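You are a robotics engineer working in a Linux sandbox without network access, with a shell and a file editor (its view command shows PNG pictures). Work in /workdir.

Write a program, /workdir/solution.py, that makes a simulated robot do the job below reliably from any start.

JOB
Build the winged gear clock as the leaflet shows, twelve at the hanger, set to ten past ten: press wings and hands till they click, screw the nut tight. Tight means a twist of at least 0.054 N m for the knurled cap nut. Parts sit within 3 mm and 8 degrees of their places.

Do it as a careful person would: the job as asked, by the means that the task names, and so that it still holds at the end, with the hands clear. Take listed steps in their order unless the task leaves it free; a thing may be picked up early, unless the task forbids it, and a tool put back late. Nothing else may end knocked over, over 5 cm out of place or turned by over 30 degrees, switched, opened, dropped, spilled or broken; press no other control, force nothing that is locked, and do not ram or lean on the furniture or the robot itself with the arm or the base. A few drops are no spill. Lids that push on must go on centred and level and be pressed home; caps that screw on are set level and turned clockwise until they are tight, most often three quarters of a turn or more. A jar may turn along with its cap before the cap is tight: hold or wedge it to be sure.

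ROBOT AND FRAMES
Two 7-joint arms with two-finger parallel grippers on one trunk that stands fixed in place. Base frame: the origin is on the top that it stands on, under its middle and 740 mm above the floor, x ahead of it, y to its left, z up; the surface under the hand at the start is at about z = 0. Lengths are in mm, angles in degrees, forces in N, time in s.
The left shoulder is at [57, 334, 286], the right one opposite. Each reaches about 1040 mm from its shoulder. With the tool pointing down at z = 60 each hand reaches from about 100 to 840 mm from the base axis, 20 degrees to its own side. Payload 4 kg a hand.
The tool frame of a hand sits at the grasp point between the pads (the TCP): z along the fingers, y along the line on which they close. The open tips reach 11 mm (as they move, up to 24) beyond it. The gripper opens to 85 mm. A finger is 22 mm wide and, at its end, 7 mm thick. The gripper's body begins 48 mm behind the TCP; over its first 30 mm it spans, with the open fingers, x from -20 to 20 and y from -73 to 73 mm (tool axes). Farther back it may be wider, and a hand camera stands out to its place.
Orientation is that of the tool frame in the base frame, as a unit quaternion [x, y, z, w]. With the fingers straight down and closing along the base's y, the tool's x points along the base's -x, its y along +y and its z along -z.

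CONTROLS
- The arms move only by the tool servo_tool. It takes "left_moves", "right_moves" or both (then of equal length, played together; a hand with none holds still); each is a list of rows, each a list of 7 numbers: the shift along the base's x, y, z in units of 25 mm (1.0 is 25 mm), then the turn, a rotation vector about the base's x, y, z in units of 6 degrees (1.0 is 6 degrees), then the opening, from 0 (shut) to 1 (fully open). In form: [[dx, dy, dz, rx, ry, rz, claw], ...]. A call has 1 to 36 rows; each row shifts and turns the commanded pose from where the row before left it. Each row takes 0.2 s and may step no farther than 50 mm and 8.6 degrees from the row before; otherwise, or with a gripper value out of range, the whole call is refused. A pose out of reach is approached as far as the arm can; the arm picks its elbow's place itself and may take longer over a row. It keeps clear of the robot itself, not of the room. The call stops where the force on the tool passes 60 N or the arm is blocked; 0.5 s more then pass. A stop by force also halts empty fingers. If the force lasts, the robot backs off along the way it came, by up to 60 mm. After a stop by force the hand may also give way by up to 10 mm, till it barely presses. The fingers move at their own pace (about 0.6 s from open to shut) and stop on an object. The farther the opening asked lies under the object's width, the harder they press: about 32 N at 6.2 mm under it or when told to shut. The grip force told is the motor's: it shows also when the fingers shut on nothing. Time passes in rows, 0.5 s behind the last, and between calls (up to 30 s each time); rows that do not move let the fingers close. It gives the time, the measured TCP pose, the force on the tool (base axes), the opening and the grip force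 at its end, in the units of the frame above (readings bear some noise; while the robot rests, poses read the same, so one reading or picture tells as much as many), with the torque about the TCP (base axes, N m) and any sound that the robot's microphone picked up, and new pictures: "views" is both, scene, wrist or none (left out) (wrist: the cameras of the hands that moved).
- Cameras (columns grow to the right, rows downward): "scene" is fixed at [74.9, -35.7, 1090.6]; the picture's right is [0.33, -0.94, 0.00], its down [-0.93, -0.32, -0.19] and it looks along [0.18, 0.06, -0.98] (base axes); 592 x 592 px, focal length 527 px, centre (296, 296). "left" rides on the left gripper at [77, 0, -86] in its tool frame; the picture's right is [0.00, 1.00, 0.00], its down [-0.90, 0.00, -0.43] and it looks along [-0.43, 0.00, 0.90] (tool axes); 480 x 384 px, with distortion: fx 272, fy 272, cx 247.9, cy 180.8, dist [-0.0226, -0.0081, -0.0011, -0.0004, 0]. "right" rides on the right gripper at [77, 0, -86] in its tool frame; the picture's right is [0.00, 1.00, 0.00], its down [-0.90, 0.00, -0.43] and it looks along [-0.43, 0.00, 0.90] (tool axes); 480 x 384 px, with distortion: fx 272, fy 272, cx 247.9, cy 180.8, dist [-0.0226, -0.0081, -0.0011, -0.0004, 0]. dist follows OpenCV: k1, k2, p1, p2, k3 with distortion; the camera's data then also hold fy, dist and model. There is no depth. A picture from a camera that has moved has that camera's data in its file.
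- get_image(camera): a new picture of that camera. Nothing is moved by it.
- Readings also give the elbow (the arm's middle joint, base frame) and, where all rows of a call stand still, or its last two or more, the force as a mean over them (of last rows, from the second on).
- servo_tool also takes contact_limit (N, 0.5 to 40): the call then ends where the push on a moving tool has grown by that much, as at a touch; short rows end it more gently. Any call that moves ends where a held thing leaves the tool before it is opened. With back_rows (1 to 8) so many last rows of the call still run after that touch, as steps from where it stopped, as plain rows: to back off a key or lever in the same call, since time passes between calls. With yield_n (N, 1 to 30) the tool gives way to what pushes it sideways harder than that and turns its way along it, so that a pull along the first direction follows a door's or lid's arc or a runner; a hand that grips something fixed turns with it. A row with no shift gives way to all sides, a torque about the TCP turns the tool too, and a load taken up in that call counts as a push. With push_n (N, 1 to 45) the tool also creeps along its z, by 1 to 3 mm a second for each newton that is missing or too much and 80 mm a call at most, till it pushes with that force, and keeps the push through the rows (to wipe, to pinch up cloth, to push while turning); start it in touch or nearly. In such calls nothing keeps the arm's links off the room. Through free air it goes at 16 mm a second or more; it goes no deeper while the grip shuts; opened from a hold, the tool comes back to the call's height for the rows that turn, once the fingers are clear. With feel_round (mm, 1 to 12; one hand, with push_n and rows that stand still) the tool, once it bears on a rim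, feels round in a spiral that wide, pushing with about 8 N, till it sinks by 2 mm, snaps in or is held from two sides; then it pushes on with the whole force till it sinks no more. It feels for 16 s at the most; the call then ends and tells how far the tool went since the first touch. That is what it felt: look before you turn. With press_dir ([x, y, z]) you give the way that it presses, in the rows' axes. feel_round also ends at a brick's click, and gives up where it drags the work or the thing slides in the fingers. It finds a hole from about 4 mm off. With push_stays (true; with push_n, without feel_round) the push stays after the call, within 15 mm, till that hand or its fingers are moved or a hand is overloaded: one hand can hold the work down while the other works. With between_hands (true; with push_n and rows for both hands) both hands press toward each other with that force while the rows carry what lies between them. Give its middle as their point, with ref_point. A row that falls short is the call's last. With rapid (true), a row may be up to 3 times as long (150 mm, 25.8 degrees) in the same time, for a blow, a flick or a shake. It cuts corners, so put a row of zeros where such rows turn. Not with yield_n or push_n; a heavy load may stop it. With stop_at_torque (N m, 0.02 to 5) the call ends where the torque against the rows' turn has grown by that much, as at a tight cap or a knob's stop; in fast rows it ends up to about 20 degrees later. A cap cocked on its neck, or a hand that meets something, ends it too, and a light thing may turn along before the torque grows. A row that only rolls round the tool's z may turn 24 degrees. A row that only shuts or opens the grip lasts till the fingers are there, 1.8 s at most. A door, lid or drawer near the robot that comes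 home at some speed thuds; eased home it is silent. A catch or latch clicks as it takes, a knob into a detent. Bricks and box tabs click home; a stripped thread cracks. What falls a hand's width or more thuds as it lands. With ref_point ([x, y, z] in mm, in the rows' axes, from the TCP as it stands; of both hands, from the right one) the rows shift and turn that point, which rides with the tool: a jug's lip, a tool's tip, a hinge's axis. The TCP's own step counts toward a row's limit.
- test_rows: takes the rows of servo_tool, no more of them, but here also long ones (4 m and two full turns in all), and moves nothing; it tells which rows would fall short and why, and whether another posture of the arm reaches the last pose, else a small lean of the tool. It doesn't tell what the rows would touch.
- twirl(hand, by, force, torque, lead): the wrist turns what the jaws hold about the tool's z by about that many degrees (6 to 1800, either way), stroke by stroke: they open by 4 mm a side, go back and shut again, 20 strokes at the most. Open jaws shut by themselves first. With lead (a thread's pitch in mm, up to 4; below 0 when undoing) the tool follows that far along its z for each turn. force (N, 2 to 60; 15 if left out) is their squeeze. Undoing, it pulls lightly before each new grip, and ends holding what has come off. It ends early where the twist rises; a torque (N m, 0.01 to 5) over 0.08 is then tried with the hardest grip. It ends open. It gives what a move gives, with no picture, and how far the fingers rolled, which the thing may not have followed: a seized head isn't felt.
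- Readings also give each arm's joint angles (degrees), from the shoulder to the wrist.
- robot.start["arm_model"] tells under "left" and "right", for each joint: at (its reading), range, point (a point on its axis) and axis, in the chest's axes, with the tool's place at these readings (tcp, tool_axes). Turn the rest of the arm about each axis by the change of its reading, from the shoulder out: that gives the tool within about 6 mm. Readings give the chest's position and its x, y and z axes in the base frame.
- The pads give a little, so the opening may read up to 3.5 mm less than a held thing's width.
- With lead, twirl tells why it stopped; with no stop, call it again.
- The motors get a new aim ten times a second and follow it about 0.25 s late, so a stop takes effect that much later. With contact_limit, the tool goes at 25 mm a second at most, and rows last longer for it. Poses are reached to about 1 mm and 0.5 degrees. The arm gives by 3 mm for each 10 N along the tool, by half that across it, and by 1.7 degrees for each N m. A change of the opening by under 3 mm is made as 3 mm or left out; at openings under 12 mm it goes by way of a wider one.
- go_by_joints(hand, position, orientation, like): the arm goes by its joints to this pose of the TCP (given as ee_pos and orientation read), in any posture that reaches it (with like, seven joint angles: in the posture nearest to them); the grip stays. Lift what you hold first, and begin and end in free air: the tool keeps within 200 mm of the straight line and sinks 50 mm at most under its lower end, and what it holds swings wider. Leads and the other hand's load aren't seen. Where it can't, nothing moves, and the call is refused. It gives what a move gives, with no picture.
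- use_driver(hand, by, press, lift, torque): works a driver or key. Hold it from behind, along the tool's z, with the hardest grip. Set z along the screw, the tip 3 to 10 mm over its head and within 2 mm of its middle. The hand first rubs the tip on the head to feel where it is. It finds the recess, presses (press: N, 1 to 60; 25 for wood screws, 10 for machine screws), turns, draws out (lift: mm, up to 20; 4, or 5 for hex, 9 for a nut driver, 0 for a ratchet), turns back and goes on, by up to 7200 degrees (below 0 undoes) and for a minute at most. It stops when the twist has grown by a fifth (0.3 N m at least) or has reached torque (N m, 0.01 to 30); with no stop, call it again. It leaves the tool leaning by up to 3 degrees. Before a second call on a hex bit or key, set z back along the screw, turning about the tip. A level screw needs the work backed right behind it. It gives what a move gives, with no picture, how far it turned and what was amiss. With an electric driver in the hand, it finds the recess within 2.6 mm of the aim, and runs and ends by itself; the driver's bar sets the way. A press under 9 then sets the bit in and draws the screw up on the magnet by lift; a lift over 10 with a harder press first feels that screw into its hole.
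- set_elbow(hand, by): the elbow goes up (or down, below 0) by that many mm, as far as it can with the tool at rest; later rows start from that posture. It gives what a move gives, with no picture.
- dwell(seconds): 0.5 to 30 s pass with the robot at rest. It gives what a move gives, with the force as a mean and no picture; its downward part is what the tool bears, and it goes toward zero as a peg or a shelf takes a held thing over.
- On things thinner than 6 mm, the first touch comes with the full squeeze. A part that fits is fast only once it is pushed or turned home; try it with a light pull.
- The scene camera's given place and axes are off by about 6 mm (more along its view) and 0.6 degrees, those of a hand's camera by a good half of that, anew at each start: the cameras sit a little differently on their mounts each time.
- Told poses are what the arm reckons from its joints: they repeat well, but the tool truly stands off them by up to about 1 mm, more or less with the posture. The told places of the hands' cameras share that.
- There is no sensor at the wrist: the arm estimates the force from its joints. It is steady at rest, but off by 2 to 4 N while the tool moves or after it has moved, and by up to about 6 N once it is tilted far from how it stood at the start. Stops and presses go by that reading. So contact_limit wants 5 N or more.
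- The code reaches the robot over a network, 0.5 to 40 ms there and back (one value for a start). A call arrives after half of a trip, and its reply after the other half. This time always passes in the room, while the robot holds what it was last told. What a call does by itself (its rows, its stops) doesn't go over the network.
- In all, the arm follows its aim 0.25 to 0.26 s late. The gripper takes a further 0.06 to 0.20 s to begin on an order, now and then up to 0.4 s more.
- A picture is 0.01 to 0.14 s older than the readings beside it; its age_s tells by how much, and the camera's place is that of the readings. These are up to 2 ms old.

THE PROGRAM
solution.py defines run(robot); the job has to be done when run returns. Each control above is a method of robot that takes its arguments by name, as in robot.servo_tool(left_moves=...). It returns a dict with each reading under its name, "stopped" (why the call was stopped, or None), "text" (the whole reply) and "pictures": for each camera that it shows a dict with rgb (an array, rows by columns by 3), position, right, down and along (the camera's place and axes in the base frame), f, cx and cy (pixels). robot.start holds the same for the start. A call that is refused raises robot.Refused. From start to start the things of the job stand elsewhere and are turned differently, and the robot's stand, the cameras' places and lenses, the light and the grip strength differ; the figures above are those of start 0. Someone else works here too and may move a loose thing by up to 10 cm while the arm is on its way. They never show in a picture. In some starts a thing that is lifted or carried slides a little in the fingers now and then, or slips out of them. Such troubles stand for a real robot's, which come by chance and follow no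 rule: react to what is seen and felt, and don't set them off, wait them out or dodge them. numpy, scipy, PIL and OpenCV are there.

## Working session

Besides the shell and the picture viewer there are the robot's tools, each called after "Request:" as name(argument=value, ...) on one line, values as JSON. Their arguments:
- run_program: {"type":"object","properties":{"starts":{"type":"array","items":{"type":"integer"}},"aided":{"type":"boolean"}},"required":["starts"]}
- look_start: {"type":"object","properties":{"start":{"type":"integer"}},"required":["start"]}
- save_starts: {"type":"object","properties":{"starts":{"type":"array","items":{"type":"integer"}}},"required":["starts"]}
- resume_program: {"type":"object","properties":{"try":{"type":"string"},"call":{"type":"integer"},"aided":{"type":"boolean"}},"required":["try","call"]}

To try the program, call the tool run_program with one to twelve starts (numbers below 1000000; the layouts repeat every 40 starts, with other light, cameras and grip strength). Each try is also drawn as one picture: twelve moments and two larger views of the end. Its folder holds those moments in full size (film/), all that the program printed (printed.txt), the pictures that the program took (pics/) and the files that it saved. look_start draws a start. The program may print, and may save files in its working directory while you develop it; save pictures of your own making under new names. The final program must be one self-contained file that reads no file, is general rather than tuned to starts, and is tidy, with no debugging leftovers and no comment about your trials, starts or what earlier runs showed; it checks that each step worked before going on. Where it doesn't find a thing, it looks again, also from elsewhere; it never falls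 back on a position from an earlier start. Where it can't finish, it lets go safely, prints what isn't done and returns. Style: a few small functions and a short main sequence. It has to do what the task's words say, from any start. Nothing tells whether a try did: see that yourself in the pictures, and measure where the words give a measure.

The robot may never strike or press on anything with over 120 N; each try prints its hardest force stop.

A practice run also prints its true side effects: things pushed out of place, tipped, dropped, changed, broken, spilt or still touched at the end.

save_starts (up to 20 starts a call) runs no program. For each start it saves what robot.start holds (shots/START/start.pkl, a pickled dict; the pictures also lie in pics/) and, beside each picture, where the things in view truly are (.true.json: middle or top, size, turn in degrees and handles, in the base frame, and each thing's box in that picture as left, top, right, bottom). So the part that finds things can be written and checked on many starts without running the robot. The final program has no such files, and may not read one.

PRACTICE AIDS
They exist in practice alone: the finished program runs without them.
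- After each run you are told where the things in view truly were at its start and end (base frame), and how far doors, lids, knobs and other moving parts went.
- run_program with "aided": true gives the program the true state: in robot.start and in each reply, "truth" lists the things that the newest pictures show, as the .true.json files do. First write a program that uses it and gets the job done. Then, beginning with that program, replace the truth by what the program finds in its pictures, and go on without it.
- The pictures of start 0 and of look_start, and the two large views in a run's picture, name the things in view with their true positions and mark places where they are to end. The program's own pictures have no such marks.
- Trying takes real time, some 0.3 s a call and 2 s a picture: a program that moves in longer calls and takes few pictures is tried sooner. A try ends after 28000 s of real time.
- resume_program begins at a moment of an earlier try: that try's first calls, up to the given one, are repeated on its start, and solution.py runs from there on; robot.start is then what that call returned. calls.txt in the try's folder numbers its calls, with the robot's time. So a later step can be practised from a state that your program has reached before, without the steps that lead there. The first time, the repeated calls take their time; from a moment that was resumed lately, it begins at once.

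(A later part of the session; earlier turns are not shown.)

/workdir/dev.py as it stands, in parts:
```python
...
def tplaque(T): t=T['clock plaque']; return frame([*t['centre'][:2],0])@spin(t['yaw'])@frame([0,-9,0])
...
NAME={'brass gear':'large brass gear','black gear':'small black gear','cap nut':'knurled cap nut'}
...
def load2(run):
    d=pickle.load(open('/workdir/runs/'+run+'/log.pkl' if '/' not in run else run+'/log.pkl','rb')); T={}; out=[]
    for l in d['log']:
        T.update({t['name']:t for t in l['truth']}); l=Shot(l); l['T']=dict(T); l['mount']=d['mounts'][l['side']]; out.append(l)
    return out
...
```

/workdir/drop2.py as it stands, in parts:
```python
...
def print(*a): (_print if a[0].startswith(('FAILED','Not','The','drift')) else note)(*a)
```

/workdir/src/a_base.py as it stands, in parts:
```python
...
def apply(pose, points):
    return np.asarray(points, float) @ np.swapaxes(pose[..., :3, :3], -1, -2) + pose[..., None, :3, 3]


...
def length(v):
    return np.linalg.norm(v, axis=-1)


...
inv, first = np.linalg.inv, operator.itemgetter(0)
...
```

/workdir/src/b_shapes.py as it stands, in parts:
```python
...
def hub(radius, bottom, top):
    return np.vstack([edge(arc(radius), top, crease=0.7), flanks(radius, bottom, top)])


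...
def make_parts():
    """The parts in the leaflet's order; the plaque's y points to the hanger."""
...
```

Request:
run_program(starts=[721,723,726,729,732,734,737,740,744,747,750,753], aided=true)

```text
start 721: the program ran to its end; ended at 7010 s after 3114 calls; force stops 0; side effects: none; picture: runs/023_start721/film.png
truly, at the start (base frame, mm): clock plaque middle [241.0, 62.0, 32.0], turned 32.0 degrees; numeral ring middle [210.0, 458.0, 13.0], turned -167.0 degrees; large brass gear middle [345.0, -316.0, 14.0], turned 47.0 degrees; copper gear middle [239.0, -168.0, 14.0], turned 134.0 degrees; steel gear middle [360.0, -227.0, 14.0], turned -90.0 degrees; verdigris gear middle [282.0, -310.0, 14.0], turned -128.0 degrees; small black gear middle [254.0, -258.0, 14.0], turned -121.0 degrees; hour hand middle [298.0, -199.0, 12.0], turned 180.0 degrees; minute hand middle [497.0, -168.0, 5.0], turned -98.0 degrees; left wing middle [377.0, 468.0, 14.0], turned 84.0 degrees; right wing middle [414.0, 343.0, 14.0], turned 110.0 degrees; knurled cap nut middle [478.0, -276.0, 15.0], turned 64.0 degrees; clock leaflet middle [599.0, 158.0, 133.0], turned -92.0 degrees; ring board middle [285.0, 383.0, 4.0], turned -90.0 degrees; gear board middle [340.0, -235.0, 4.0], turned -90.0 degrees
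truly, at the end (base frame, mm): clock plaque middle [236.0, 65.0, 32.0], turned 36.0 degrees; numeral ring middle [241.0, 58.0, 23.0], turned 37.0 degrees; large brass gear middle [210.0, 54.0, 28.0], turned 36.0 degrees; copper gear middle [255.0, 89.0, 28.0], turned 112.0 degrees; steel gear middle [262.0, 29.0, 28.0], turned 32.0 degrees; verdigris gear middle [217.0, 84.0, 32.0], turned -134.0 degrees; small black gear middle [280.0, 48.0, 32.0], turned -143.0 degrees; hour hand middle [173.0, 161.0, 4.0], turned 79.0 degrees; minute hand middle [253.0, 85.0, 51.0], turned -24.0 degrees; left wing middle [377.0, 468.0, 14.0], turned 84.0 degrees; right wing middle [326.0, 149.0, 24.0], turned 38.0 degrees; knurled cap nut middle [241.0, 58.0, 62.0], turned 87.0 degrees; gear board middle [340.0, -235.0, 4.0], turned -90.0 degrees; ring board middle [285.0, 383.0, 4.0], turned -90.0 degrees; clock leaflet middle [599.0, 158.0, 133.0], turned -92.0 degrees
FAILED hour hand 3
Traceback (most recent call last):
  File "solution.py", line 1593, in run
    try: _run(Spy(robot))
         ~~~~^^^^^^^^^^^^
  File "solution.py", line 1464, in run
    while left and install(bench, left[0]):
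                   ~~~~~~~^^^^^^^^^^^^^^^^
  File "solution.py", line 1611, in install
    t=STATE.t; r=_install(b,p); say('RESULT',p.name,r,'%.0f s'%(STATE.t-t),'dropped %d'%DONE.get(p.name,0))
                 ~~~~~~~~^^^^^
  File "solution.py", line 1512, in new
    try: r=old(*a,**k)
           ~~~^^^^^^^^
  File "solution.py", line 1451, in install
    if part.seated and any(inspect(bench, part) for _ in range(3)):
                       ~~~^^^^^^^^^^^^^^^^^^^^^^^^^^^^^^^^^^^^^^^^
  File "solution.py", line 1451, in <genexpr>
    if part.seated and any(inspect(bench, part) for _ in range(3)):
                           ~~~~~~~^^^^^^^^^^^^^
  File "solution.py", line 1512, in new
    try: r=old(*a,**k)
           ~~~^^^^^^^^
  File "solution.py", line 1436, in inspect
    screw(bench, part)
    ~~~~~^^^^^^^^^^^^^
  File "solution.py", line 1512, in new
    try: r=old(*a,**k)
           ~~~^^^^^^^^
  File "solution.py", line 1395, in screw
    arm.rise(40)
    ~~~~~~~~^^^^
  File "solution.py", line 689, in rise
    return self.move(moved(self.aim, by * UP))
           ~~~~~~~~~^^^^^^^^^^^^^^^^^^^^^^^^^^
  File "solution.py", line 1512, in new
    try: r=old(*a,**k)
           ~~~^^^^^^^^
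  File "solution.py", line 682, in move
    reply = self.read(self.robot.servo_tool(**{self.side + "_moves": rows[start:start + 36]}, **options))
                      ~~~~~~~~~~~~~~~~~~~~~^^^^^^^^^^^^^^^^^^^^^^^^^^^^^^^^^^^^^^^^^^^^^^^^^^^^^^^^^^^^^
  File "solution.py", line 1493, in call
    if STATE.t>7000 or time.time()-STATE.t0>9000: raise TimeoutError
                                                  ^^^^^^^^^^^^^^^^^^
TimeoutError
drift 51.8 pictures 638 real 7852 cpu 1606

start 723: the program ran to its end; ended at 2624 s after 1268 calls; force stops 0; side effects: none; picture: runs/023_start723/film.png
truly, at the start (base frame, mm): clock plaque middle [286.0, -235.0, 32.0], turned -99.0 degrees; numeral ring middle [210.0, 25.0, 13.0], turned 41.0 degrees; large brass gear middle [392.0, -625.0, 14.0], turned 151.0 degrees; copper gear middle [220.0, -453.0, 14.0], turned -132.0 degrees; steel gear middle [354.0, -519.0, 14.0], turned 31.0 degrees; verdigris gear middle [237.0, -639.0, 14.0], turned -179.0 degrees; small black gear middle [233.0, -542.0, 14.0], turned -178.0 degrees; hour hand middle [299.0, -512.0, 12.0], turned -179.0 degrees; minute hand middle [485.0, -454.0, 11.0], turned 151.0 degrees; left wing middle [461.0, 93.0, 14.0], turned 51.0 degrees; right wing middle [474.0, -20.0, 14.0], turned 94.0 degrees; knurled cap nut middle [457.0, -609.0, 15.0], turned 160.0 degrees; gear board middle [342.0, -548.0, 4.0], turned -89.0 degrees; floral paper pad middle [630.0, -625.0, 6.0], turned -88.0 degrees; ring board middle [355.0, 29.0, 4.0], turned -97.0 degrees; clock leaflet middle [628.0, -259.0, 133.0], turned -91.0 degrees
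truly, at the end (base frame, mm): clock plaque middle [286.0, -233.0, 32.0], turned -102.0 degrees; numeral ring middle [278.0, -231.0, 23.0], turned -102.0 degrees; large brass gear middle [299.0, -207.0, 28.0], turned -101.0 degrees; copper gear middle [288.0, -263.0, 28.0], turned -98.0 degrees; steel gear middle [243.0, -223.0, 28.0], turned 77.0 degrees; verdigris gear middle [314.0, -235.0, 32.0], turned 74.0 degrees; small black gear middle [243.0, -250.0, 32.0], turned -71.0 degrees; hour hand middle [291.0, -218.0, 43.0], turned -45.0 degrees; minute hand middle [286.0, -259.0, 51.0], turned -164.0 degrees; left wing middle [461.0, 93.0, 14.0], turned 51.0 degrees; right wing middle [474.0, -20.0, 14.0], turned 94.0 degrees; knurled cap nut middle [278.0, -231.0, 62.0], turned -171.0 degrees; gear board middle [342.0, -548.0, 4.0], turned -89.0 degrees
The clock is built.
drift 31.8 pictures 238 real 3105 cpu 367

start 726: the program ran to its end; ended at 2704 s after 1284 calls; force stops 0; side effects: none; picture: runs/023_start726/film.png
truly, at the start (base frame, mm): clock plaque middle [358.0, -233.0, 32.0], turned -123.0 degrees; numeral ring middle [204.0, 52.0, 13.0], turned -140.0 degrees; large brass gear middle [356.0, -623.0, 14.0], turned -174.0 degrees; copper gear middle [243.0, -437.0, 14.0], turned 154.0 degrees; steel gear middle [341.0, -562.0, 14.0], turned -149.0 degrees; verdigris gear middle [249.0, -625.0, 14.0], turned -131.0 degrees; small black gear middle [227.0, -529.0, 14.0], turned -95.0 degrees; hour hand middle [288.0, -498.0, 12.0], turned 175.0 degrees; minute hand middle [434.0, -486.0, 12.0], turned 140.0 degrees; left wing middle [380.0, 183.0, 14.0], turned 1.0 degrees; right wing middle [431.0, 46.0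, 14.0], turned 17.0 degrees; knurled cap nut middle [489.0, -620.0, 7.0], turned 3.0 degrees; gear board middle [327.0, -537.0, 4.0], turned -95.0 degrees; floral paper pad middle [630.0, -625.0, 6.0], turned -88.0 degrees; ring board middle [338.0, 67.0, 4.0], turned -77.0 degrees; clock leaflet middle [628.0, -210.0, 133.0], turned -91.0 degrees
truly, at the end (base frame, mm): clock plaque middle [359.0, -232.0, 32.0], turned -123.0 degrees; numeral ring middle [352.0, -227.0, 23.0], turned -123.0 degrees; large brass gear middle [380.0, -213.0, 28.0], turned 115.0 degrees; copper gear middle [349.0, -261.0, 28.0], turned 96.0 degrees; steel gear middle [322.0, -207.0, 28.0], turned 57.0 degrees; verdigris gear middle [383.0, -244.0, 32.0], turned -33.0 degrees; small black gear middle [303.0, -220.0, 32.0], turned -116.0 degrees; hour hand middle [369.0, -220.0, 43.0], turned -68.0 degrees; minute hand middle [350.0, -256.0, 51.0], turned 178.0 degrees; left wing middle [380.0, 183.0, 14.0], turned 1.0 degrees; right wing middle [431.0, 46.0, 14.0], turned 17.0 degrees; knurled cap nut middle [352.0, -227.0, 62.0], turned 81.0 degrees; gear board middle [327.0, -537.0, 4.0], turned -95.0 degrees
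The clock is built.
drift 41.7 pictures 243 real 3312 cpu 421

start 729: the program ran to its end; ended at 3086 s after 1467 calls; force stops 0; side effects: none; picture: runs/023_start729/film.png
truly, at the start (base frame, mm): clock plaque middle [270.0, -248.0, 32.0], turned -74.0 degrees; numeral ring middle [216.0, 160.0, 13.0], turned -33.0 degrees; large brass gear middle [324.0, -587.0, 14.0], turned -100.0 degrees; copper gear middle [230.0, -443.0, 14.0], turned -119.0 degrees; steel gear middle [335.0, -525.0, 14.0], turned -100.0 degrees; verdigris gear middle [246.0, -570.0, 14.0], turned -24.0 degrees; small black gear middle [215.0, -512.0, 14.0], turned -100.0 degrees; hour hand middle [278.0, -486.0, 12.0], turned 170.0 degrees; minute hand middle [378.0, -449.0, 12.0], turned 49.0 degrees; left wing middle [401.0, 140.0, 14.0], turned -92.0 degrees; right wing middle [382.0, 26.0, 14.0], turned -91.0 degrees; knurled cap nut middle [391.0, -625.0, 15.0], turned 19.0 degrees; clock leaflet middle [617.0, -171.0, 133.0], turned -86.0 degrees; gear board middle [314.0, -529.0, 4.0], turned -100.0 degrees; floral paper pad middle [630.0, -625.0, 6.0], turned -88.0 degrees; ring board middle [294.0, 82.0, 4.0], turned -91.0 degrees
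truly, at the end (base frame, mm): clock plaque middle [269.0, -249.0, 32.0], turned -74.0 degrees; numeral ring middle [261.0, -251.0, 23.0], turned -74.0 degrees; large brass gear middle [269.0, -220.0, 28.0], turned -14.0 degrees; copper gear middle [285.0, -275.0, 28.0], turned -76.0 degrees; steel gear middle [226.0, -261.0, 28.0], turned -75.0 degrees; verdigris gear middle [294.0, -238.0, 32.0], turned 16.0 degrees; small black gear middle [239.0, -284.0, 32.0], turned -74.0 degrees; hour hand middle [267.0, -234.0, 43.0], turned -21.0 degrees; minute hand middle [281.0, -272.0, 51.0], turned -136.0 degrees; left wing middle [249.0, -126.0, 24.0], turned -75.0 degrees; right wing middle [382.0, 26.0, 14.0], turned -91.0 degrees; knurled cap nut middle [261.0, -251.0, 62.0], turned -3.0 degrees; gear board middle [314.0, -529.0, 4.0], turned -100.0 degrees
The clock is built.
drift 34.2 pictures 270 real 3657 cpu 478

start 732: the program ran to its end; ended at 298 s after 139 calls; force stops 0; side effects: none; picture: runs/023_start732/film.png
truly, at the start (base frame, mm): clock plaque middle [259.0, 47.0, 32.0], turned -159.0 degrees; numeral ring middle [239.0, 457.0, 13.0], turned 125.0 degrees; large brass gear middle [376.0, -350.0, 11.0], turned -122.0 degrees; copper gear middle [223.0, -171.0, 14.0], turned 5.0 degrees; steel gear middle [386.0, -211.0, 14.0], turned 37.0 degrees; verdigris gear middle [140.0, -273.0, 6.0], turned 8.0 degrees; small black gear middle [240.0, -235.0, 14.0], turned -90.0 degrees; hour hand middle [302.0, -154.0, 12.0], turned -34.0 degrees; minute hand middle [455.0, -209.0, 12.0], turned 52.0 degrees; left wing middle [454.0, 440.0, 14.0], turned 24.0 degrees; right wing middle [428.0, 330.0, 14.0], turned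 -73.0 degrees; knurled cap nut middle [472.0, -318.0, 15.0], turned -3.0 degrees; clock leaflet middle [616.0, 50.0, 133.0], turned -93.0 degrees; gear board middle [340.0, -235.0, 4.0], turned -90.0 degrees; ring board middle [320.0, 406.0, 4.0], turned -99.0 degrees; floral paper pad middle [630.0, -325.0, 6.0], turned -88.0 degrees
truly, at the end (base frame, mm): clock plaque middle [259.0, 47.0, 32.0], turned -159.0 degrees; numeral ring middle [239.0, 457.0, 13.0], turned 125.0 degrees; large brass gear middle [376.0, -350.0, 11.0], turned -122.0 degrees; copper gear middle [223.0, -171.0, 14.0], turned 5.0 degrees; steel gear middle [386.0, -211.0, 14.0], turned 37.0 degrees; verdigris gear middle [140.0, -273.0, 6.0], turned 8.0 degrees; small black gear middle [240.0, -235.0, 14.0], turned -90.0 degrees; hour hand middle [302.0, -154.0, 12.0], turned -34.0 degrees; minute hand middle [455.0, -209.0, 12.0], turned 52.0 degrees; left wing middle [454.0, 440.0, 14.0], turned 24.0 degrees; right wing middle [428.0, 330.0, 14.0], turned -73.0 degrees; knurled cap nut middle [472.0, -318.0, 15.0], turned -3.0 degrees; gear board middle [340.0, -235.0, 4.0], turned -90.0 degrees
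Traceback (most recent call last):
  File "solution.py", line 1463, in run
    bench.prepare()
    ~~~~~~~~~~~~~^^
  File "solution.py", line 1566, in prepare
    _prep(b); todo=SABOTAGE.get(STATE.key,())
    ~~~~~^^^
  File "solution.py", line 971, in prepare
    self.sift(views, [np.zeros(3)])
    ~~~~~~~~~^^^^^^^^^^^^^^^^^^^^^^
  File "solution.py", line 1089, in sift
    self.visit(tried[-1])
    ~~~~~~~~~~^^^^^^^^^^^
  File "solution.py", line 1512, in new
    try: r=old(*a,**k)
           ~~~^^^^^^^^
  File "solution.py", line 1072, in visit
    self.recognise(self.look(spot, 175), spot)
                   ~~~~~~~~~^^^^^^^^^^^
  File "solution.py", line 957, in look
    arm.travel(pose, None if arm.holding else JAWS)
    ~~~~~~~~~~^^^^^^^^^^^^^^^^^^^^^^^^^^^^^^^^^^^^^
  File "solution.py", line 1512, in new
    try: r=old(*a,**k)
           ~~~^^^^^^^^
  File "solution.py", line 757, in travel
    self.swing(self.aloft(pose))
    ~~~~~~~~~~^^^^^^^^^^^^^^^^^^
  File "solution.py", line 715, in swing
    self.read(self.robot.go_by_joints(hand=self.side, position=origin(goal).tolist(),
              ~~~~~~~~~~~~~~~~~~~~~~~^^^^^^^^^^^^^^^^^^^^^^^^^^^^^^^^^^^^^^^^^^^^^^^^
  File "solution.py", line 1494, in call
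    try: r=getattr(self.r,name)(**k)
           ~~~~~~~~~~~~~~~~~~~~^^^^^
Refused: it found no way there; nothing moved

During handling of the above exception, another exception occurred:

Traceback (most recent call last):
  File "solution.py", line 1593, in run
    try: _run(Spy(robot))
         ~~~~^^^^^^^^^^^^
  File "solution.py", line 1467, in run
    print(setback)
    ~~~~~^^^^^^^^^
  File "solution.py", line 1616, in print
    def print(*a): (_print if a[0].startswith(('FAILED','Not','The','drift')) else note)(*a)
                              ^^^^^^^^^^^^^^^
AttributeError: 'Refused' object has no attribute 'startswith'
drift 12.4 pictures 29 real 432 cpu 60

start 734: the program ran to its end; ended at 7002 s after 3149 calls; force stops 0; side effects: none; picture: runs/023_start734/film.png
truly, at the start (base frame, mm): clock plaque middle [298.0, 100.0, 32.0], turned 80.0 degrees; numeral ring middle [196.0, 433.0, 13.0], turned 2.0 degrees; large brass gear middle [297.0, -297.0, 14.0], turned 92.0 degrees; copper gear middle [225.0, -163.0, 14.0], turned 15.0 degrees; steel gear middle [313.0, -212.0, 14.0], turned 159.0 degrees; verdigris gear middle [236.0, -332.0, 14.0], turned 144.0 degrees; small black gear middle [206.0, -230.0, 14.0], turned -95.0 degrees; hour hand middle [267.0, -199.0, 12.0], turned 175.0 degrees; minute hand middle [360.0, -117.0, 8.0], turned 25.0 degrees; left wing middle [435.0, 472.0, 12.0], turned -49.0 degrees; right wing middle [429.0, 330.0, 14.0], turned 139.0 degrees; knurled cap nut middle [400.0, -268.0, 15.0], turned -147.0 degrees; ring board middle [326.0, 378.0, 4.0], turned -100.0 degrees; clock leaflet middle [609.0, 72.0, 133.0], turned -86.0 degrees; gear board middle [306.0, -239.0, 4.0], turned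 -95.0 degrees; ledger paper pad middle [630.0, 560.0, 6.0], turned -93.0 degrees
truly, at the end (base frame, mm): clock plaque middle [293.0, 108.0, 32.0], turned 80.0 degrees; numeral ring middle [301.0, 108.0, 23.0], turned 80.0 degrees; large brass gear middle [281.0, 82.0, 28.0], turned 20.0 degrees; copper gear middle [290.0, 139.0, 28.0], turned 7.0 degrees; steel gear middle [337.0, 100.0, 28.0], turned -102.0 degrees; verdigris gear middle [266.0, 110.0, 32.0], turned 170.0 degrees; small black gear middle [336.0, 127.0, 32.0], turned -160.0 degrees; hour hand middle [369.0, 32.0, 4.0], turned 117.0 degrees; minute hand middle [363.0, -115.0, 8.0], turned 22.0 degrees; left wing middle [257.0, -10.0, 24.0], turned 79.0 degrees; right wing middle [429.0, 330.0, 14.0], turned 139.0 degrees; knurled cap nut middle [400.0, -268.0, 15.0], turned -147.0 degrees; gear board middle [306.0, -239.0, 4.0], turned -95.0 degrees
truly, parts that move: door lever turns from 0 (shut) to 40 (open) degrees: -0 at the start, -0 to -0 on the way, -0 at the end
ion.py", line 1593, in run
    try: _run(Spy(robot))
         ~~~~^^^^^^^^^^^^
  File "solution.py", line 1464, in run
    while left and install(bench, left[0]):
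                   ~~~~~~~^^^^^^^^^^^^^^^^
  File "solution.py", line 1611, in install
    t=STATE.t; r=_install(b,p); say('RESULT',p.name,r,'%.0f s'%(STATE.t-t),'dropped %d'%DONE.get(p.name,0))
                 ~~~~~~~~^^^^^
  File "solution.py", line 1512, in new
    try: r=old(*a,**k)
           ~~~^^^^^^^^
  File "solution.py", line 1450, in install
    carry(bench, part)
    ~~~~~^^^^^^^^^^^^^
  File "solution.py", line 1336, in carry
    grasp, seat = take(bench, part)
                  ~~~~^^^^^^^^^^^^^
  File "solution.py", line 1512, in new
    try: r=old(*a,**k)
           ~~~^^^^^^^^
  File "solution.py", line 1231, in take
    bench.hunt(part, place)
    ~~~~~~~~~~^^^^^^^^^^^^^
  File "solution.py", line 1512, in new
    try: r=old(*a,**k)
           ~~~^^^^^^^^
  File "solution.py", line 1111, in hunt
    self.sift(views, tried)
    ~~~~~~~~~^^^^^^^^^^^^^^
  File "solution.py", line 1089, in sift
    self.visit(tried[-1])
    ~~~~~~~~~~^^^^^^^^^^^
  File "solution.py", line 1512, in new
    try: r=old(*a,**k)
           ~~~^^^^^^^^
  File "solution.py", line 1072, in visit
    self.recognise(self.look(spot, 175), spot)
                   ~~~~~~~~~^^^^^^^^^^^
  File "solution.py", line 957, in look
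    arm.travel(pose, None if arm.holding else JAWS)
    ~~~~~~~~~~^^^^^^^^^^^^^^^^^^^^^^^^^^^^^^^^^^^^^
  File "solution.py", line 1512, in new
    try: r=old(*a,**k)
           ~~~^^^^^^^^
  File "solution.py", line 757, in travel
    self.swing(self.aloft(pose))
    ~~~~~~~~~~^^^^^^^^^^^^^^^^^^
  File "solution.py", line 715, in swing
    self.read(self.robot.go_by_joints(hand=self.side, position=origin(goal).tolist(),
              ~~~~~~~~~~~~~~~~~~~~~~~^^^^^^^^^^^^^^^^^^^^^^^^^^^^^^^^^^^^^^^^^^^^^^^^
                                      orientation=Rotation.from_matrix(goal[:3, :3]).as_quat().tolist(),
                                      ^^^^^^^^^^^^^^^^^^^^^^^^^^^^^^^^^^^^^^^^^^^^^^^^^^^^^^^^^^^^^^^^^^
                                      like=self.posture(goal)[0].tolist()))
                                      ^^^^^^^^^^^^^^^^^^^^^^^^^^^^^^^^^^^^
  File "solution.py", line 1493, in call
    if STATE.t>7000 or time.time()-STATE.t0>9000: raise TimeoutError
                                                  ^^^^^^^^^^^^^^^^^^
TimeoutError
drift 31.7 pictures 728 real 7506 cpu 1873

start 737: the program ran to its end; ended at 3103 s after 1520 calls; force stops 0; side effects: none; picture: runs/023_start737/film.png
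truly, at the start (base frame, mm): clock plaque middle [302.0, -238.0, 32.0], turned -77.0 degrees; numeral ring middle [207.0, 25.0, 13.0], turned 55.0 degrees; large brass gear middle [346.0, -616.0, 14.0], turned -34.0 degrees; copper gear middle [209.0, -478.0, 14.0], turned 0.0 degrees; steel gear middle [349.0, -547.0, 14.0], turned -8.0 degrees; verdigris gear middle [203.0, -648.0, 12.0], turned -58.0 degrees; small black gear middle [200.0, -543.0, 14.0], turned -84.0 degrees; hour hand middle [254.0, -501.0, 12.0], turned -174.0 degrees; minute hand middle [345.0, -430.0, 14.0], turned 129.0 degrees; left wing middle [386.0, 172.0, 12.0], turned -76.0 degrees; right wing middle [408.0, -15.0, 14.0], turned -41.0 degrees; knurled cap nut middle [411.0, -562.0, 15.0], turned 51.0 degrees; ring board middle [280.0, 53.0, 4.0], turned -88.0 degrees; clock leaflet middle [592.0, -134.0, 133.0], turned -83.0 degrees; gear board middle [300.0, -533.0, 4.0], turned -84.0 degrees; floral paper pad middle [630.0, -625.0, 6.0], turned -88.0 degrees
truly, at the end (base frame, mm): clock plaque middle [298.0, -238.0, 32.0], turned -78.0 degrees; numeral ring middle [289.0, -240.0, 23.0], turned -78.0 degrees; large brass gear middle [299.0, -210.0, 28.0], turned 102.0 degrees; copper gear middle [311.0, -265.0, 28.0], turned 66.0 degrees; steel gear middle [254.0, -248.0, 28.0], turned 12.0 degrees; verdigris gear middle [323.0, -230.0, 32.0], turned 16.0 degrees; small black gear middle [265.0, -271.0, 32.0], turned -77.0 degrees; hour hand middle [297.0, -223.0, 43.0], turned -24.0 degrees; minute hand middle [309.0, -261.0, 51.0], turned -137.0 degrees; left wing middle [386.0, 172.0, 12.0], turned -76.0 degrees; right wing middle [408.0, -15.0, 14.0], turned -41.0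 degrees; knurled cap nut middle [289.0, -240.0, 62.0], turned -140.0 degrees; gear board middle [300.0, -533.0, 4.0], turned -84.0 degrees
The clock is built.
drift 42.4 pictures 285 real 3604 cpu 439

start 740: the program ran to its end; ended at 7002 s after 3298 calls; force stops 0; side effects: none; picture: runs/023_start740/film.png
truly, at the start (base frame, mm): clock plaque middle [272.0, -252.0, 32.0], turned 140.0 degrees; numeral ring middle [187.0, 56.0, 13.0], turned 65.0 degrees; large brass gear middle [305.0, -601.0, 14.0], turned -96.0 degrees; copper gear middle [226.0, -477.0, 14.0], turned -68.0 degrees; steel gear middle [312.0, -538.0, 14.0], turned -96.0 degrees; verdigris gear middle [205.0, -643.0, 11.0], turned -113.0 degrees; small black gear middle [190.0, -565.0, 14.0], turned 157.0 degrees; hour hand middle [304.0, -477.0, 12.0], turned -138.0 degrees; minute hand middle [374.0, -536.0, 12.0], turned -15.0 degrees; left wing middle [426.0, 142.0, 14.0], turned 52.0 degrees; right wing middle [433.0, 11.0, 14.0], turned 88.0 degrees; knurled cap nut middle [471.0, -543.0, 7.0], turned 128.0 degrees; clock leaflet middle [620.0, -202.0, 133.0], turned -89.0 degrees; ring board middle [325.0, 44.0, 4.0], turned -86.0 degrees; gear board middle [291.0, -544.0, 4.0], turned -96.0 degrees; floral paper pad middle [630.0, -625.0, 6.0], turned -88.0 degrees
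truly, at the end (base frame, mm): 
FAILED minute hand 3
Traceback (most recent call last):
  File "solution.py", line 1593, in run
    try: _run(Spy(robot))
         ~~~~^^^^^^^^^^^^
  File "solution.py", line 1464, in run
    while left and install(bench, left[0]):
                   ~~~~~~~^^^^^^^^^^^^^^^^
  File "solution.py", line 1611, in install
    t=STATE.t; r=_install(b,p); say('RESULT',p.name,r,'%.0f s'%(STATE.t-t),'dropped %d'%DONE.get(p.name,0))
                 ~~~~~~~~^^^^^
  File "solution.py", line 1512, in new
    try: r=old(*a,**k)
           ~~~^^^^^^^^
  File "solution.py", line 1450, in install
    carry(bench, part)
    ~~~~~^^^^^^^^^^^^^
  File "solution.py", line 1336, in carry
    grasp, seat = take(bench, part)
                  ~~~~^^^^^^^^^^^^^
  File "solution.py", line 1512, in new
    try: r=old(*a,**k)
           ~~~^^^^^^^^
  File "solution.py", line 1239, in take
    bench.use(arm).travel(moved(part.pose @ grasp, 50 * back), part.handle.width + PLAY)
    ~~~~~~~~~~~~~~~~~~~~~^^^^^^^^^^^^^^^^^^^^^^^^^^^^^^^^^^^^^^^^^^^^^^^^^^^^^^^^^^^^^^^
  File "solution.py", line 1512, in new
    try: r=old(*a,**k)
           ~~~^^^^^^^^
  File "solution.py", line 758, in travel
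    self.reach(goal, opening)
    ~~~~~~~~~~^^^^^^^^^^^^^^^
  File "solution.py", line 694, in reach
    if not self.move(goal, goal, opening=opening):
           ~~~~~~~~~^^^^^^^^^^^^^^^^^^^^^^^^^^^^^
  File "solution.py", line 1512, in new
    try: r=old(*a,**k)
           ~~~^^^^^^^^
  File "solution.py", line 682, in move
    reply = self.read(self.robot.servo_tool(**{self.side + "_moves": rows[start:start + 36]}, **options))
                      ~~~~~~~~~~~~~~~~~~~~~^^^^^^^^^^^^^^^^^^^^^^^^^^^^^^^^^^^^^^^^^^^^^^^^^^^^^^^^^^^^^
  File "solution.py", line 1493, in call
    if STATE.t>7000 or time.time()-STATE.t0>9000: raise TimeoutError
                                                  ^^^^^^^^^^^^^^^^^^
TimeoutError
drift 34.8 pictures 706 real 7706 cpu 1750

start 744: the program ran to its end; ended at 2714 s after 1239 calls; force stops 0; side effects: none; picture: runs/023_start744/film.png
truly, at the start (base frame, mm): clock plaque middle [200.0, -6.0, 32.0], turned -170.0 degrees; numeral ring middle [237.0, 306.0, 13.0], turned -80.0 degrees; large brass gear middle [286.0, -402.0, 14.0], turned -91.0 degrees; copper gear middle [203.0, -239.0, 12.0], turned 175.0 degrees; steel gear middle [287.0, -339.0, 14.0], turned -91.0 degrees; verdigris gear middle [201.0, -423.0, 14.0], turned -16.0 degrees; small black gear middle [150.0, -335.0, 14.0], turned 34.0 degrees; hour hand middle [225.0, -310.0, 12.0], turned 179.0 degrees; minute hand middle [348.0, -293.0, 12.0], turned 45.0 degrees; left wing middle [380.0, 381.0, 14.0], turned -20.0 degrees; right wing middle [397.0, 257.0, 14.0], turned -81.0 degrees; knurled cap nut middle [404.0, -444.0, 15.0], turned 172.0 degrees; floral paper pad middle [580.0, -425.0, 6.0], turned -88.0 degrees; clock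 leaflet middle [578.0, -11.0, 133.0], turned -88.0 degrees; gear board middle [267.0, -347.0, 4.0], turned -91.0 degrees; ring board middle [301.0, 297.0, 4.0], turned -81.0 degrees
truly, at the end (base frame, mm): clock plaque middle [200.0, -6.0, 32.0], turned -170.0 degrees; numeral ring middle [198.0, 2.0, 23.0], turned -169.0 degrees; large brass gear middle [228.0, -9.0, 28.0], turned -111.0 degrees; copper gear middle [172.0, -20.0, 28.0], turned 45.0 degrees; steel gear middle [192.0, 37.0, 28.0], turned 10.0 degrees; verdigris gear middle [207.0, -33.0, 32.0], turned 101.0 degrees; small black gear middle [167.0, 27.0, 32.0], turned 129.0 degrees; hour hand middle [215.0, -6.0, 43.0], turned -114.0 degrees; minute hand middle [176.0, -17.0, 51.0], turned 130.0 degrees; left wing middle [380.0, 381.0, 14.0], turned -20.0 degrees; right wing middle [397.0, 257.0, 14.0], turned -81.0 degrees; knurled cap nut middle [198.0, 2.0, 62.0], turned -126.0 degrees
The clock is built.
drift 42.7 pictures 233 real 3331 cpu 498

start 747: the program ran to its end; ended at 3227 s after 1504 calls; force stops 0; side effects: none; picture: runs/023_start747/film.png
truly, at the start (base frame, mm): clock plaque middle [242.0, -237.0, 32.0], turned 75.0 degrees; numeral ring middle [199.0, 181.0, 13.0], turned -75.0 degrees; large brass gear middle [342.0, -633.0, 12.0], turned -40.0 degrees; copper gear middle [238.0, -476.0, 14.0], turned -84.0 degrees; steel gear middle [339.0, -536.0, 14.0], turned -17.0 degrees; verdigris gear middle [237.0, -585.0, 14.0], turned -111.0 degrees; small black gear middle [244.0, -534.0, 14.0], turned -84.0 degrees; hour hand middle [285.0, -458.0, 12.0], turned 10.0 degrees; minute hand middle [422.0, -476.0, 12.0], turned 8.0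 degrees; left wing middle [408.0, 136.0, 14.0], turned -96.0 degrees; right wing middle [334.0, 6.0, 14.0], turned -40.0 degrees; knurled cap nut middle [476.0, -648.0, 7.0], turned 101.0 degrees; clock leaflet middle [585.0, -111.0, 133.0], turned -88.0 degrees; gear board middle [343.0, -524.0, 4.0], turned -84.0 degrees; floral paper pad middle [630.0, -625.0, 6.0], turned -88.0 degrees; ledger paper pad middle [630.0, 260.0, 6.0], turned -93.0 degrees
truly, at the end (base frame, mm): clock plaque middle [235.0, -231.0, 32.0], turned 71.0 degrees; numeral ring middle [244.0, -233.0, 23.0], turned 72.0 degrees; large brass gear middle [219.0, -254.0, 28.0], turned -50.0 degrees; copper gear middle [237.0, -200.0, 28.0], turned -10.0 degrees; steel gear middle [277.0, -245.0, 28.0], turned -19.0 degrees; verdigris gear middle [209.0, -224.0, 32.0], turned -112.0 degrees; small black gear middle [280.0, -219.0, 32.0], turned 43.0 degrees; hour hand middle [229.0, -245.0, 43.0], turned 127.0 degrees; minute hand middle [239.0, -205.0, 51.0], turned 10.0 degrees; right wing middle [335.0, 8.0, 14.0], turned -39.0 degrees; knurled cap nut middle [243.0, -233.0, 62.0], turned 150.0 degrees; gear board middle [343.0, -524.0, 4.0], turned -84.0 degrees
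The clock is built.
drift 32.9 pictures 279 real 3747 cpu 473

start 750: the program ran to its end; ended at 3196 s after 1510 calls; force stops 0; side effects: none; picture: runs/023_start750/film.png
truly, at the start (base frame, mm): clock plaque middle [254.0, -215.0, 32.0], turned -177.0 degrees; numeral ring middle [208.0, 131.0, 13.0], turned -59.0 degrees; large brass gear middle [313.0, -596.0, 14.0], turned -87.0 degrees; copper gear middle [252.0, -422.0, 14.0], turned -141.0 degrees; steel gear middle [363.0, -518.0, 14.0], turned -93.0 degrees; verdigris gear middle [221.0, -578.0, 14.0], turned 108.0 degrees; small black gear middle [243.0, -519.0, 14.0], turned -93.0 degrees; hour hand middle [303.0, -486.0, 12.0], turned 177.0 degrees; minute hand middle [432.0, -480.0, 12.0], turned 89.0 degrees; left wing middle [406.0, 178.0, 11.0], turned -9.0 degrees; right wing middle [412.0, 6.0, 14.0], turned 174.0 degrees; knurled cap nut middle [472.0, -649.0, 9.0], turned 180.0 degrees; clock leaflet middle [563.0, -182.0, 133.0], turned -91.0 degrees; gear board middle [343.0, -525.0, 4.0], turned -93.0 degrees; floral paper pad middle [630.0, -625.0, 6.0], turned -88.0 degrees; ring board middle [282.0, 70.0, 4.0], turned -95.0 degrees
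truly, at the end (base frame, mm): clock plaque middle [255.0, -215.0, 32.0], turned -176.0 degrees; numeral ring middle [254.0, -208.0, 23.0], turned -176.0 degrees; large brass gear middle [283.0, -221.0, 28.0], turned -4.0 degrees; copper gear middle [226.0, -225.0, 28.0], turned -174.0 degrees; steel gear middle [252.0, -171.0, 28.0], turned 3.0 degrees; verdigris gear middle [260.0, -242.0, 32.0], turned 95.0 degrees; small black gear middle [226.0, -177.0, 32.0], turned -154.0 degrees; hour hand middle [270.0, -216.0, 43.0], turned -121.0 degrees; minute hand middle [230.0, -224.0, 51.0], turned 126.0 degrees; left wing middle [404.0, 182.0, 11.0], turned -7.0 degrees; right wing middle [412.0, 11.0, 14.0], turned 175.0 degrees; knurled cap nut middle [254.0, -206.0, 62.0], turned 130.0 degrees; gear board middle [343.0, -525.0, 4.0], turned -93.0 degrees
The clock is built.
drift 34.1 pictures 289 real 4039 cpu 625

start 753: the program ran to its end; ended at 4630 s after 2167 calls; force stops 0; side effects: none; picture: runs/023_start753/film.png
truly, at the start (base frame, mm): clock plaque middle [255.0, 165.0, 32.0], turned 22.0 degrees; numeral ring middle [280.0, 516.0, 13.0], turned -13.0 degrees; large brass gear middle [331.0, -246.0, 14.0], turned -98.0 degrees; copper gear middle [242.0, -79.0, 14.0], turned -112.0 degrees; steel gear middle [339.0, -184.0, 14.0], turned -98.0 degrees; verdigris gear middle [211.0, -233.0, 14.0], turned -98.0 degrees; small black gear middle [266.0, -218.0, 14.0], turned -159.0 degrees; hour hand middle [321.0, -106.0, 12.0], turned 51.0 degrees; minute hand middle [421.0, -115.0, 12.0], turned -135.0 degrees; left wing middle [451.0, 503.0, 14.0], turned -115.0 degrees; right wing middle [415.0, 392.0,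 14.0], turned -91.0 degrees; knurled cap nut middle [433.0, -281.0, 15.0], turned 25.0 degrees; gear board middle [318.0, -189.0, 4.0], turned -98.0 degrees; ring board middle [328.0, 446.0, 4.0], turned -91.0 degrees; clock leaflet middle [616.0, 117.0, 133.0], turned -90.0 degrees; ledger paper pad middle [630.0, 610.0, 6.0], turned -93.0 degrees
truly, at the end (base frame, mm): clock plaque middle [256.0, 165.0, 32.0], turned 22.0 degrees; numeral ring middle [259.0, 157.0, 23.0], turned 22.0 degrees; large brass gear middle [227.0, 162.0, 28.0], turned 142.0 degrees; copper gear middle [280.0, 183.0, 28.0], turned -52.0 degrees; steel gear middle [272.0, 124.0, 28.0], turned -79.0 degrees; verdigris gear middle [243.0, 189.0, 32.0], turned -69.0 degrees; small black gear middle [338.0, 12.0, 9.0], turned -3.0 degrees; hour hand middle [241.0, 161.0, 43.0], turned 76.0 degrees; minute hand middle [278.0, 179.0, 51.0], turned -41.0 degrees; left wing middle [136.0, 131.0, 24.0], turned 22.0 degrees; right wing middle [364.0, 416.0, 14.0], turned -96.0 degrees; knurled cap nut middle [259.0, 157.0, 62.0], turned 137.0 degrees
FAILED black gear 0
The clock is built.
drift 53.7 pictures 446 real 5396 cpu 902
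```

```bash
cd /workdir; tail -8 runs/023_start732/log.txt | cut -c1-200; grep -h "RESULT\|SABOTAGED" runs/023*/log.txt | awk '{$1="";$2="";print}' | grep -v "dropped 0" | sort | awk '{printf "%s;", $0} END{print ""}' | sed 's/  */ /g; s/RESULT//g' | cut -c1-3000; grep -l REFUSED runs/0[12]*/log.txt | tr '\n' ' '; grep -h REFUSED runs/0[12]*/log.txt | cut -c1-150 | tail
```

```text
  81   169   recognise #17 [ 387. -356.   12.] ['brass 0.43', 'cap n 0.16'] missing 9
  93   193   recognise #19 [ 218. -181.   12.] ['coppe 0.45'] missing 8
 105   218   recognise #21 [ 475. -313.   12.] ['steel 0.12-', 'hour  0.19-', 'minut 0.13', 'cap n 0.56'] missing 7
 116   244   recognise #23 [422. 330.  12.] ['left  0.13-', 'right 0.32'] missing 6
 125   267   recognise #25 [ 391. -207.   12.] ['steel 0.35', 'black 0.19-', 'hour  0.15-'] missing 5
 133   285   recognise #27 [ 295. -161.   12.] ['hour  0.42', 'minut 0.17-'] missing 4
 139   298   REFUSED go_by_joints it found no way there; nothing moved
drift 12.4 pictures 29 real 432 cpu 60
  black gear True 274 s dropped 1;  black gear True 312 s dropped 1;  brass gear True 167 s dropped 1;  brass gear True 195 s dropped 1;  brass gear True 596 s dropped 1;  cap nut True 331 s dropped 1;  cap nut True 385 s dropped 1;  cap nut True 402 s dropped 1;  cap nut True 407 s dropped 1;  cap nut True 417 s dropped 1;  cap nut True 424 s dropped 1;  cap nut True 477 s dropped 1;  cap nut True 527 s dropped 1;  copper gear True 140 s dropped 1;  copper gear True 162 s dropped 1;  copper gear True 171 s dropped 1;  hour hand False 3606 s dropped 3;  hour hand True 1161 s dropped 3;  hour hand True 333 s dropped 3;  hour hand True 472 s dropped 3;  hour hand True 482 s dropped 3;  hour hand True 507 s dropped 3;  hour hand True 515 s dropped 3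;  hour hand True 606 s dropped 3;  hour hand True 725 s dropped 3;  hour hand True 800 s dropped 3;  minute hand False 4301 s dropped 3;  minute hand True 1164 s dropped 3;  minute hand True 484 s dropped 3;  minute hand True 562 s dropped 3;  minute hand True 602 s dropped 3;  minute hand True 725 s dropped 3;  minute hand True 729 s dropped 3;  minute hand True 782 s dropped 3;  minute hand True 798 s dropped 3;  minute hand True 898 s dropped 3;  steel gear True 173 s dropped 1;  steel gear True 597 s dropped 1;  verdigris gear True 175 s dropped 1;  verdigris gear True 212 s dropped 1;  verdigris gear True 242 s dropped 1; SABOTAGED black gear 0; SABOTAGED black gear 0; SABOTAGED black gear 124; SABOTAGED black gear 124; SABOTAGED black gear 124; SABOTAGED black gear 124; SABOTAGED black gear 124; SABOTAGED black gear 124; SABOTAGED black gear 124; SABOTAGED left wing 0; SABOTAGED left wing 164; SABOTAGED left wing 164; SABOTAGED left wing 164; SABOTAGED right wing 164; SABOTAGED verdigris gear 0; SABOTAGED verdigris gear 132;
runs/023_start721/log.txt runs/023_start732/log.txt runs/023_start734/log.txt runs/023_start737/log.txt  502  1102    REFUSED go_by_joints it found no way there; nothing moved
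 521  1148    REFUSED go_by_joints it found no way there; nothing moved
 541  1205    REFUSED go_by_joints it found no way there; nothing moved
 139   298   REFUSED go_by_joints it found no way there; nothing moved
1933  4138     REFUSED go_by_joints it found no way there; nothing moved
 940  1848    REFUSED go_by_joints it found no way there; nothing moved
 959  1887    REFUSED go_by_joints it found no way there; nothing moved
 979  1931    REFUSED go_by_joints it found no way there; nothing moved
 998  1970    REFUSED go_by_joints it found no way there; nothing moved
1018  2016    REFUSED go_by_joints it found no way there; nothing moved
```

```bash
cd /workdir; cat > ev.sh <<'E'
#!/bin/bash
# ev.sh RUN PART [skip] [lines]: brief events
awk -v p="=========== $2" 'index($0,"===========") {f=index($0,p)} f' /workdir/runs/$1/log.txt | grep "DROPPED\|examine\|plan #\|nudge\|set_down\|shut \|hunt\|^[a-z]* [a-z]*: \|misfit\|RESULT" | sed 's/^ *[0-9]* *[0-9]* *//; s/hub \[[^]]*\]//; s/err \[[^]]*\]//; s/move #[0-9]* //; s/  */ /g' | awk '/^plan/{p=$0; next} {if(p!=""&&$1!="examine")printf "%s | ",p; p=""; printf "%s%s", $0, (/: |set_down|DROPPED|RESULT/?"\n":" | ")}' | sed 's/plan #[0-9]*/plan/g' | tail -n +${3:-1} | head -${4:-30} | cut -c1-220
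E
chmod +x ev.sh; ./ev.sh 023_start753 "black gear" 1 24; echo; ./ev.sh 023_start721 "hour hand" 1 40
```

```text
hunt black gear near [255.8 166.3 13.2] | examine #139 gone | examine #175 gone | hunt black gear near [255.8 166.3 13.2] | examine #245 gone | RESULT black gear False 1493 s dropped 0

examine #222 left 0.44 [ 298.8 -198.1 13. ] tilt 0 t0/0 y0 | plan left lean -0 seat | shut 16.5 | shut 0.0 | DROPPED hour hand
shut 0.0 | hour hand: it has slipped out of the fingers
misfit #225 hour hand 0.09 None | hour hand: it is not on its seat
examine #229 gone | hunt hour hand near [227.9 56.1 43.2] | hour hand: it lay elsewhere
examine #237 left 0.31 [163. -17.7 18.8] tilt 90 t90/91 y0 | plan left lean 0 STAGE SPARE | shut 2.0 | set_down 
examine #242 left 0.33 [368.4 45.3 8.6] tilt 90 t90/90 y-0 | plan left lean -80 STAGE | shut 16.8 | set_down 
examine #247 left 0.44 [379.2 9.5 4.6] tilt 177 t177/180 y-0 | plan right lean -115 STAGE | shut 16.8 | set_down 
examine #252 left 0.46 [314.6 -52.7 4.8] tilt 0 t0/0 y1 | plan right lean -0 seat | shut 16.8 | shut 0.0 | DROPPED hour hand
shut 0.0 | hour hand: it has slipped out of the fingers
hunt hour hand near [276.1 96.7 105.4] | examine #269 gone | hunt hour hand near [233.9 100.2 30.5] | examine #285 gone | examine #301 gone | examine #307 gone | examine #319 gone | examine #329 right 0.20 [ 497.7 -177. 
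examine #333 right 0.21 [ 498. -176.8 6.1] tilt 90 t90/177 y0 | plan right lean 95 STAGE | shut 14.8 | set_down 
examine #338 gone | hunt hour hand near [300. -75.3 7.8] | examine #374 right 0.14 [ 487.7 -222.4 12.1] tilt 115 t115/177 y-0 | hour hand: it lay elsewhere
examine #378 gone | hunt hour hand near [ 487.7 -222.4 12.1] | examine #386 gone | examine #448 gone | examine #466 gone | hour hand: it lay elsewhere
hunt hour hand near [241.4 62.9 13. ] | examine #486 left 0.21 [232.7 99.2 29.6] tilt 4 t4/177 y0 | examine #490 left 0.20 [233. 99. 29.6] tilt 4 t4/177 y0 | plan NONE | nudge  | shut 0.0 | hour hand: there was no way to
examine #494 left 0.16 [232.7 99.2 29.7] tilt 3 t3/177 y0 | plan NONE | nudge  | shut 0.0 | hour hand: there was no way to take it
examine #498 left 0.17 [232.1 98.3 29.4] tilt 5 t5/177 y0 | plan NONE | nudge  | shut 0.0 | hour hand: there was no way to take it
examine #502 gone | hunt hour hand near [240.6 89.8 29.4] | examine #514 left 0.20 [234.1 96.9 30.1] tilt 1 t1/177 y-0 | hour hand: it lay elsewhere
examine #518 left 0.20 [235.8 99.3 30.1] tilt 3 t3/177 y0 | plan NONE | nudge  | shut 0.0 | hour hand: there was no way to take it
examine #522 gone | hunt hour hand near [227.3 107.8 30.1] | examine #530 gone | hour hand: it lay elsewhere
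examine #536 left 0.26 [224.2 104.2 29.8] tilt 172 t172/177 y0 | plan left lean 125 STAGE | shut 0.0 | hour hand: it is not in the fingers
examine #541 right 0.24 [221.1 112.3 29.1] tilt 177 t177/177 y0 | plan right lean 140 STAGE SPARE | shut 3.5 | set_down 
examine #546 right 0.41 [399.8 -14.5 6.2] tilt 176 t176/180 y-0 | plan left lean -125 STAGE | shut 16.8 | set_down 
examine #551 left 0.31 [371. 24.2 26.5] tilt 90 t90/90 y-0 | plan right lean 80 STAGE | hour hand: the fingers met something
examine #556 right 0.28 [345.6 24.7 7.8] tilt 90 t90/90 y0 | plan right lean 95 STAGE | shut 16.5 | set_down 
examine #561 left 0.45 [373.5 -69.8 4.6] tilt 0 t0/0 y0 | plan left lean -0 seat | shut 16.8 | shut 0.0 | DROPPED hour hand
shut 0.0 | hour hand: it has slipped out of the fingers
hunt hour hand near [224.7 81.8 106. ] | RESULT hour hand False 3606 s dropped 3
```

```bash
cd /workdir; tail -7 runs/023_start732/calls.txt | cut -c1-330; for s in 721 734 737; do echo "-- $s"; grep -B4 -m1 REFUSED runs/023_start$s/log.txt | cut -c1-170; grep -c REFUSED runs/023_start$s/log.txt; grep -i -m2 -B2 "refus" runs/023_start$s/calls.txt | cut -c1-330; done
```

```text
132 285.4 s servo_tool
133 285.4 s get_image
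134 292.3 s servo_tool
135 295.7 s go_by_joints
136 296.8 s servo_tool
137 296.9 s get_image
138 297.9 s servo_tool
-- 721
 407   833    plan #79 right lean -115 hub [-10.1  -0.   16.9] STAGE SPARE
 423   873     recognise #83 [143. 128.   7.] ['^^brass 0.47', 'cap n 0.16'] missing 0
 423   873    examine #83 right 0.47 [143.1 128.1   7.1] tilt 179 err [1.1 0.1 1.1] t179/180 y0
 423   873    plan #83 right lean -115 hub [-10.1   0.   16.9] STAGE SPARE
 425   888    REFUSED go_by_joints it found no way there; nothing moved
7
-- 734
1892  4057      recognise #412 [262. 164.  10.] ['^hour  0.14-', 'minut 0.14'] missing 1
1900  4073      recognise #414 [276. 147.  42.] ['^hour  0.16', 'minut 0.15'] missing 0
1916  4105       recognise #418 [284. 152.  32.] ['^hour  0.15-', 'minut 0.15'] missing 1
1916  4105      examine #418 gone
1933  4138     REFUSED go_by_joints it found no way there; nothing moved
1
-- 737
 921  1800    plan #172 left lean 140 hub [-24.6  -0.   48.2] STAGE SPARE
 938  1840     recognise #176 [ 228. -210.   28.] ['^^minut 0.30', 'cap n 0.12'] missing 0
 938  1840    examine #176 left 0.30 [ 227.7 -210.1   28.3] tilt 175 err [0.5 1.  1.3] t175/178 y-0
 938  1840    plan #176 left lean 140 hub [-36.3  -0.   54.6] STAGE SPARE
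 940  1848    REFUSED go_by_joints it found no way there; nothing moved
5
```

```bash
cd /workdir; cat > t59.py <<'E'
from dev import *
import glob
for run in sorted(glob.glob('runs/023*')):
    L=load2(run); state={}
    for n,l in enumerate(L):
        T={t['name']:t for t in l['truth']}
        if 'clock plaque' not in T: continue
        P=tplaque(T)
        for p in (PARTS:=globals().get('PARTS') or make_parts()):
            t=T.get(NAME.get(p.name,p.name))
            if t and p.name in l['seated'] and p.kind in('gear','ring'):
                d=apply(inv(P@p.seat),[t['centre']])[0]-(0,0,p.hub.height/2); bad=length(d)>3
                if bad!=state.get(p.name,False) and (bad or p.name in state): print(run[5:],n,l['name'],p.name,d.round(),t['tilt'])
                state[p.name]=bad
E
timeout 500 python t59.py | head -30; grep -A14 "SABOTAGE black" runs/023_start753/log.txt | cut -c1-150 | grep -v "travel #"; grep "recognise" runs/023_start753/log.txt | grep "black" | awk '$5>300 || 1' | sed -n 3,14p | cut -c1-150
```

```text
023_start726 200 minute hand/take/examine black gear [-1. -4.  6.] 53
 185   396  SABOTAGE black gear
 185   396  take 
 193   414    recognise #41 [ 266. -218.   15.] ['steel 0.14-', 'black 0.40', 'minut 0.12-'] missing 0
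 193   414   examine #41 left 0.40 [ 265.7 -218.2   15. ] tilt 0 err [-0.3 -0.2  1. ] t0/0 y-0
 199   431   move #42 {'contact_limit': 8}  off [ 0.3  0.4 -0.4] F [-0.3 -1.2 -2.1]
 200   432   move #42 shut 13.3
 205   442  move #42 {'contact_limit': 6} touch off [-0.8 -0.4  1.2] F [-0.4 -4.   0.9]
 226   482   recognise #46 [330.  11.  18.] [] missing 1
 226   482  examine #46 gone
 226   482  SABOTAGED black gear 124
 226   482  SABOTAGE left wing
 226   482  take 
 240   511    recognise #48 [450. 502.  14.] ['steel 0.20', 'left  0.28', 'right 0.27-', 'minut 0.17-'] missing 1
 240   511   examine #48 right 0.28 [450.6 503.   14.8] tilt 2 err [0.  0.4 1.2] t2/0 y0
 144   309   recognise #31 [403. -94.  12.] ['black 0.18-', 'hour  0.17', 'minut 0.38'] missing 2
 185   396   recognise #39 [ 269. -211.   12.] ['steel 0.13-', 'black 0.41', 'minut 0.12-'] missing 0
 193   414    recognise #41 [ 266. -218.   15.] ['steel 0.14-', 'black 0.40', 'minut 0.12-'] missing 0
 285   613     recognise #55 [ 340. -183.   15.] ['steel 0.35', 'black 0.19-', 'hour  0.13-', 'minut 0.15-'] missing 1
 387   790     recognise #74 [256.  94.  12.] ['brass 0.35', '^^left  0.22', 'black 0.13-', 'cap n 0.15'] missing 1
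 419   860     recognise #82 [256. 108.  34.] ['brass 0.39', '^^left  0.29', 'black 0.13-', 'cap n 0.13'] missing 1
 503  1018     recognise #98 [296. -29.   5.] ['^^left  0.31', 'black 0.13-'] missing 1
 535  1083     recognise #103 [330.  -9.  33.] ['left  0.38', 'right 0.14-', '^black 0.14', 'minut 0.14-'] missing 1
 609  1235      recognise #119 [157. 137.  29.] ['right 0.14-', '^black 0.18', 'hour  0.13', 'minut 0.13-'] missing 1
 617  1251      recognise #121 [137. 128.  28.] ['black 0.17-', 'hour  0.15-', 'minut 0.16-'] missing 1
 639  1329      recognise #127 [273. 125.  29.] ['black 0.20-', 'hour  0.13-', 'cap n 0.15'] missing 1
 677  1404     recognise #135 [ 438. -303.   12.] ['^black 0.14', 'hour  0.15-', 'cap n 0.57'] missing 0
```

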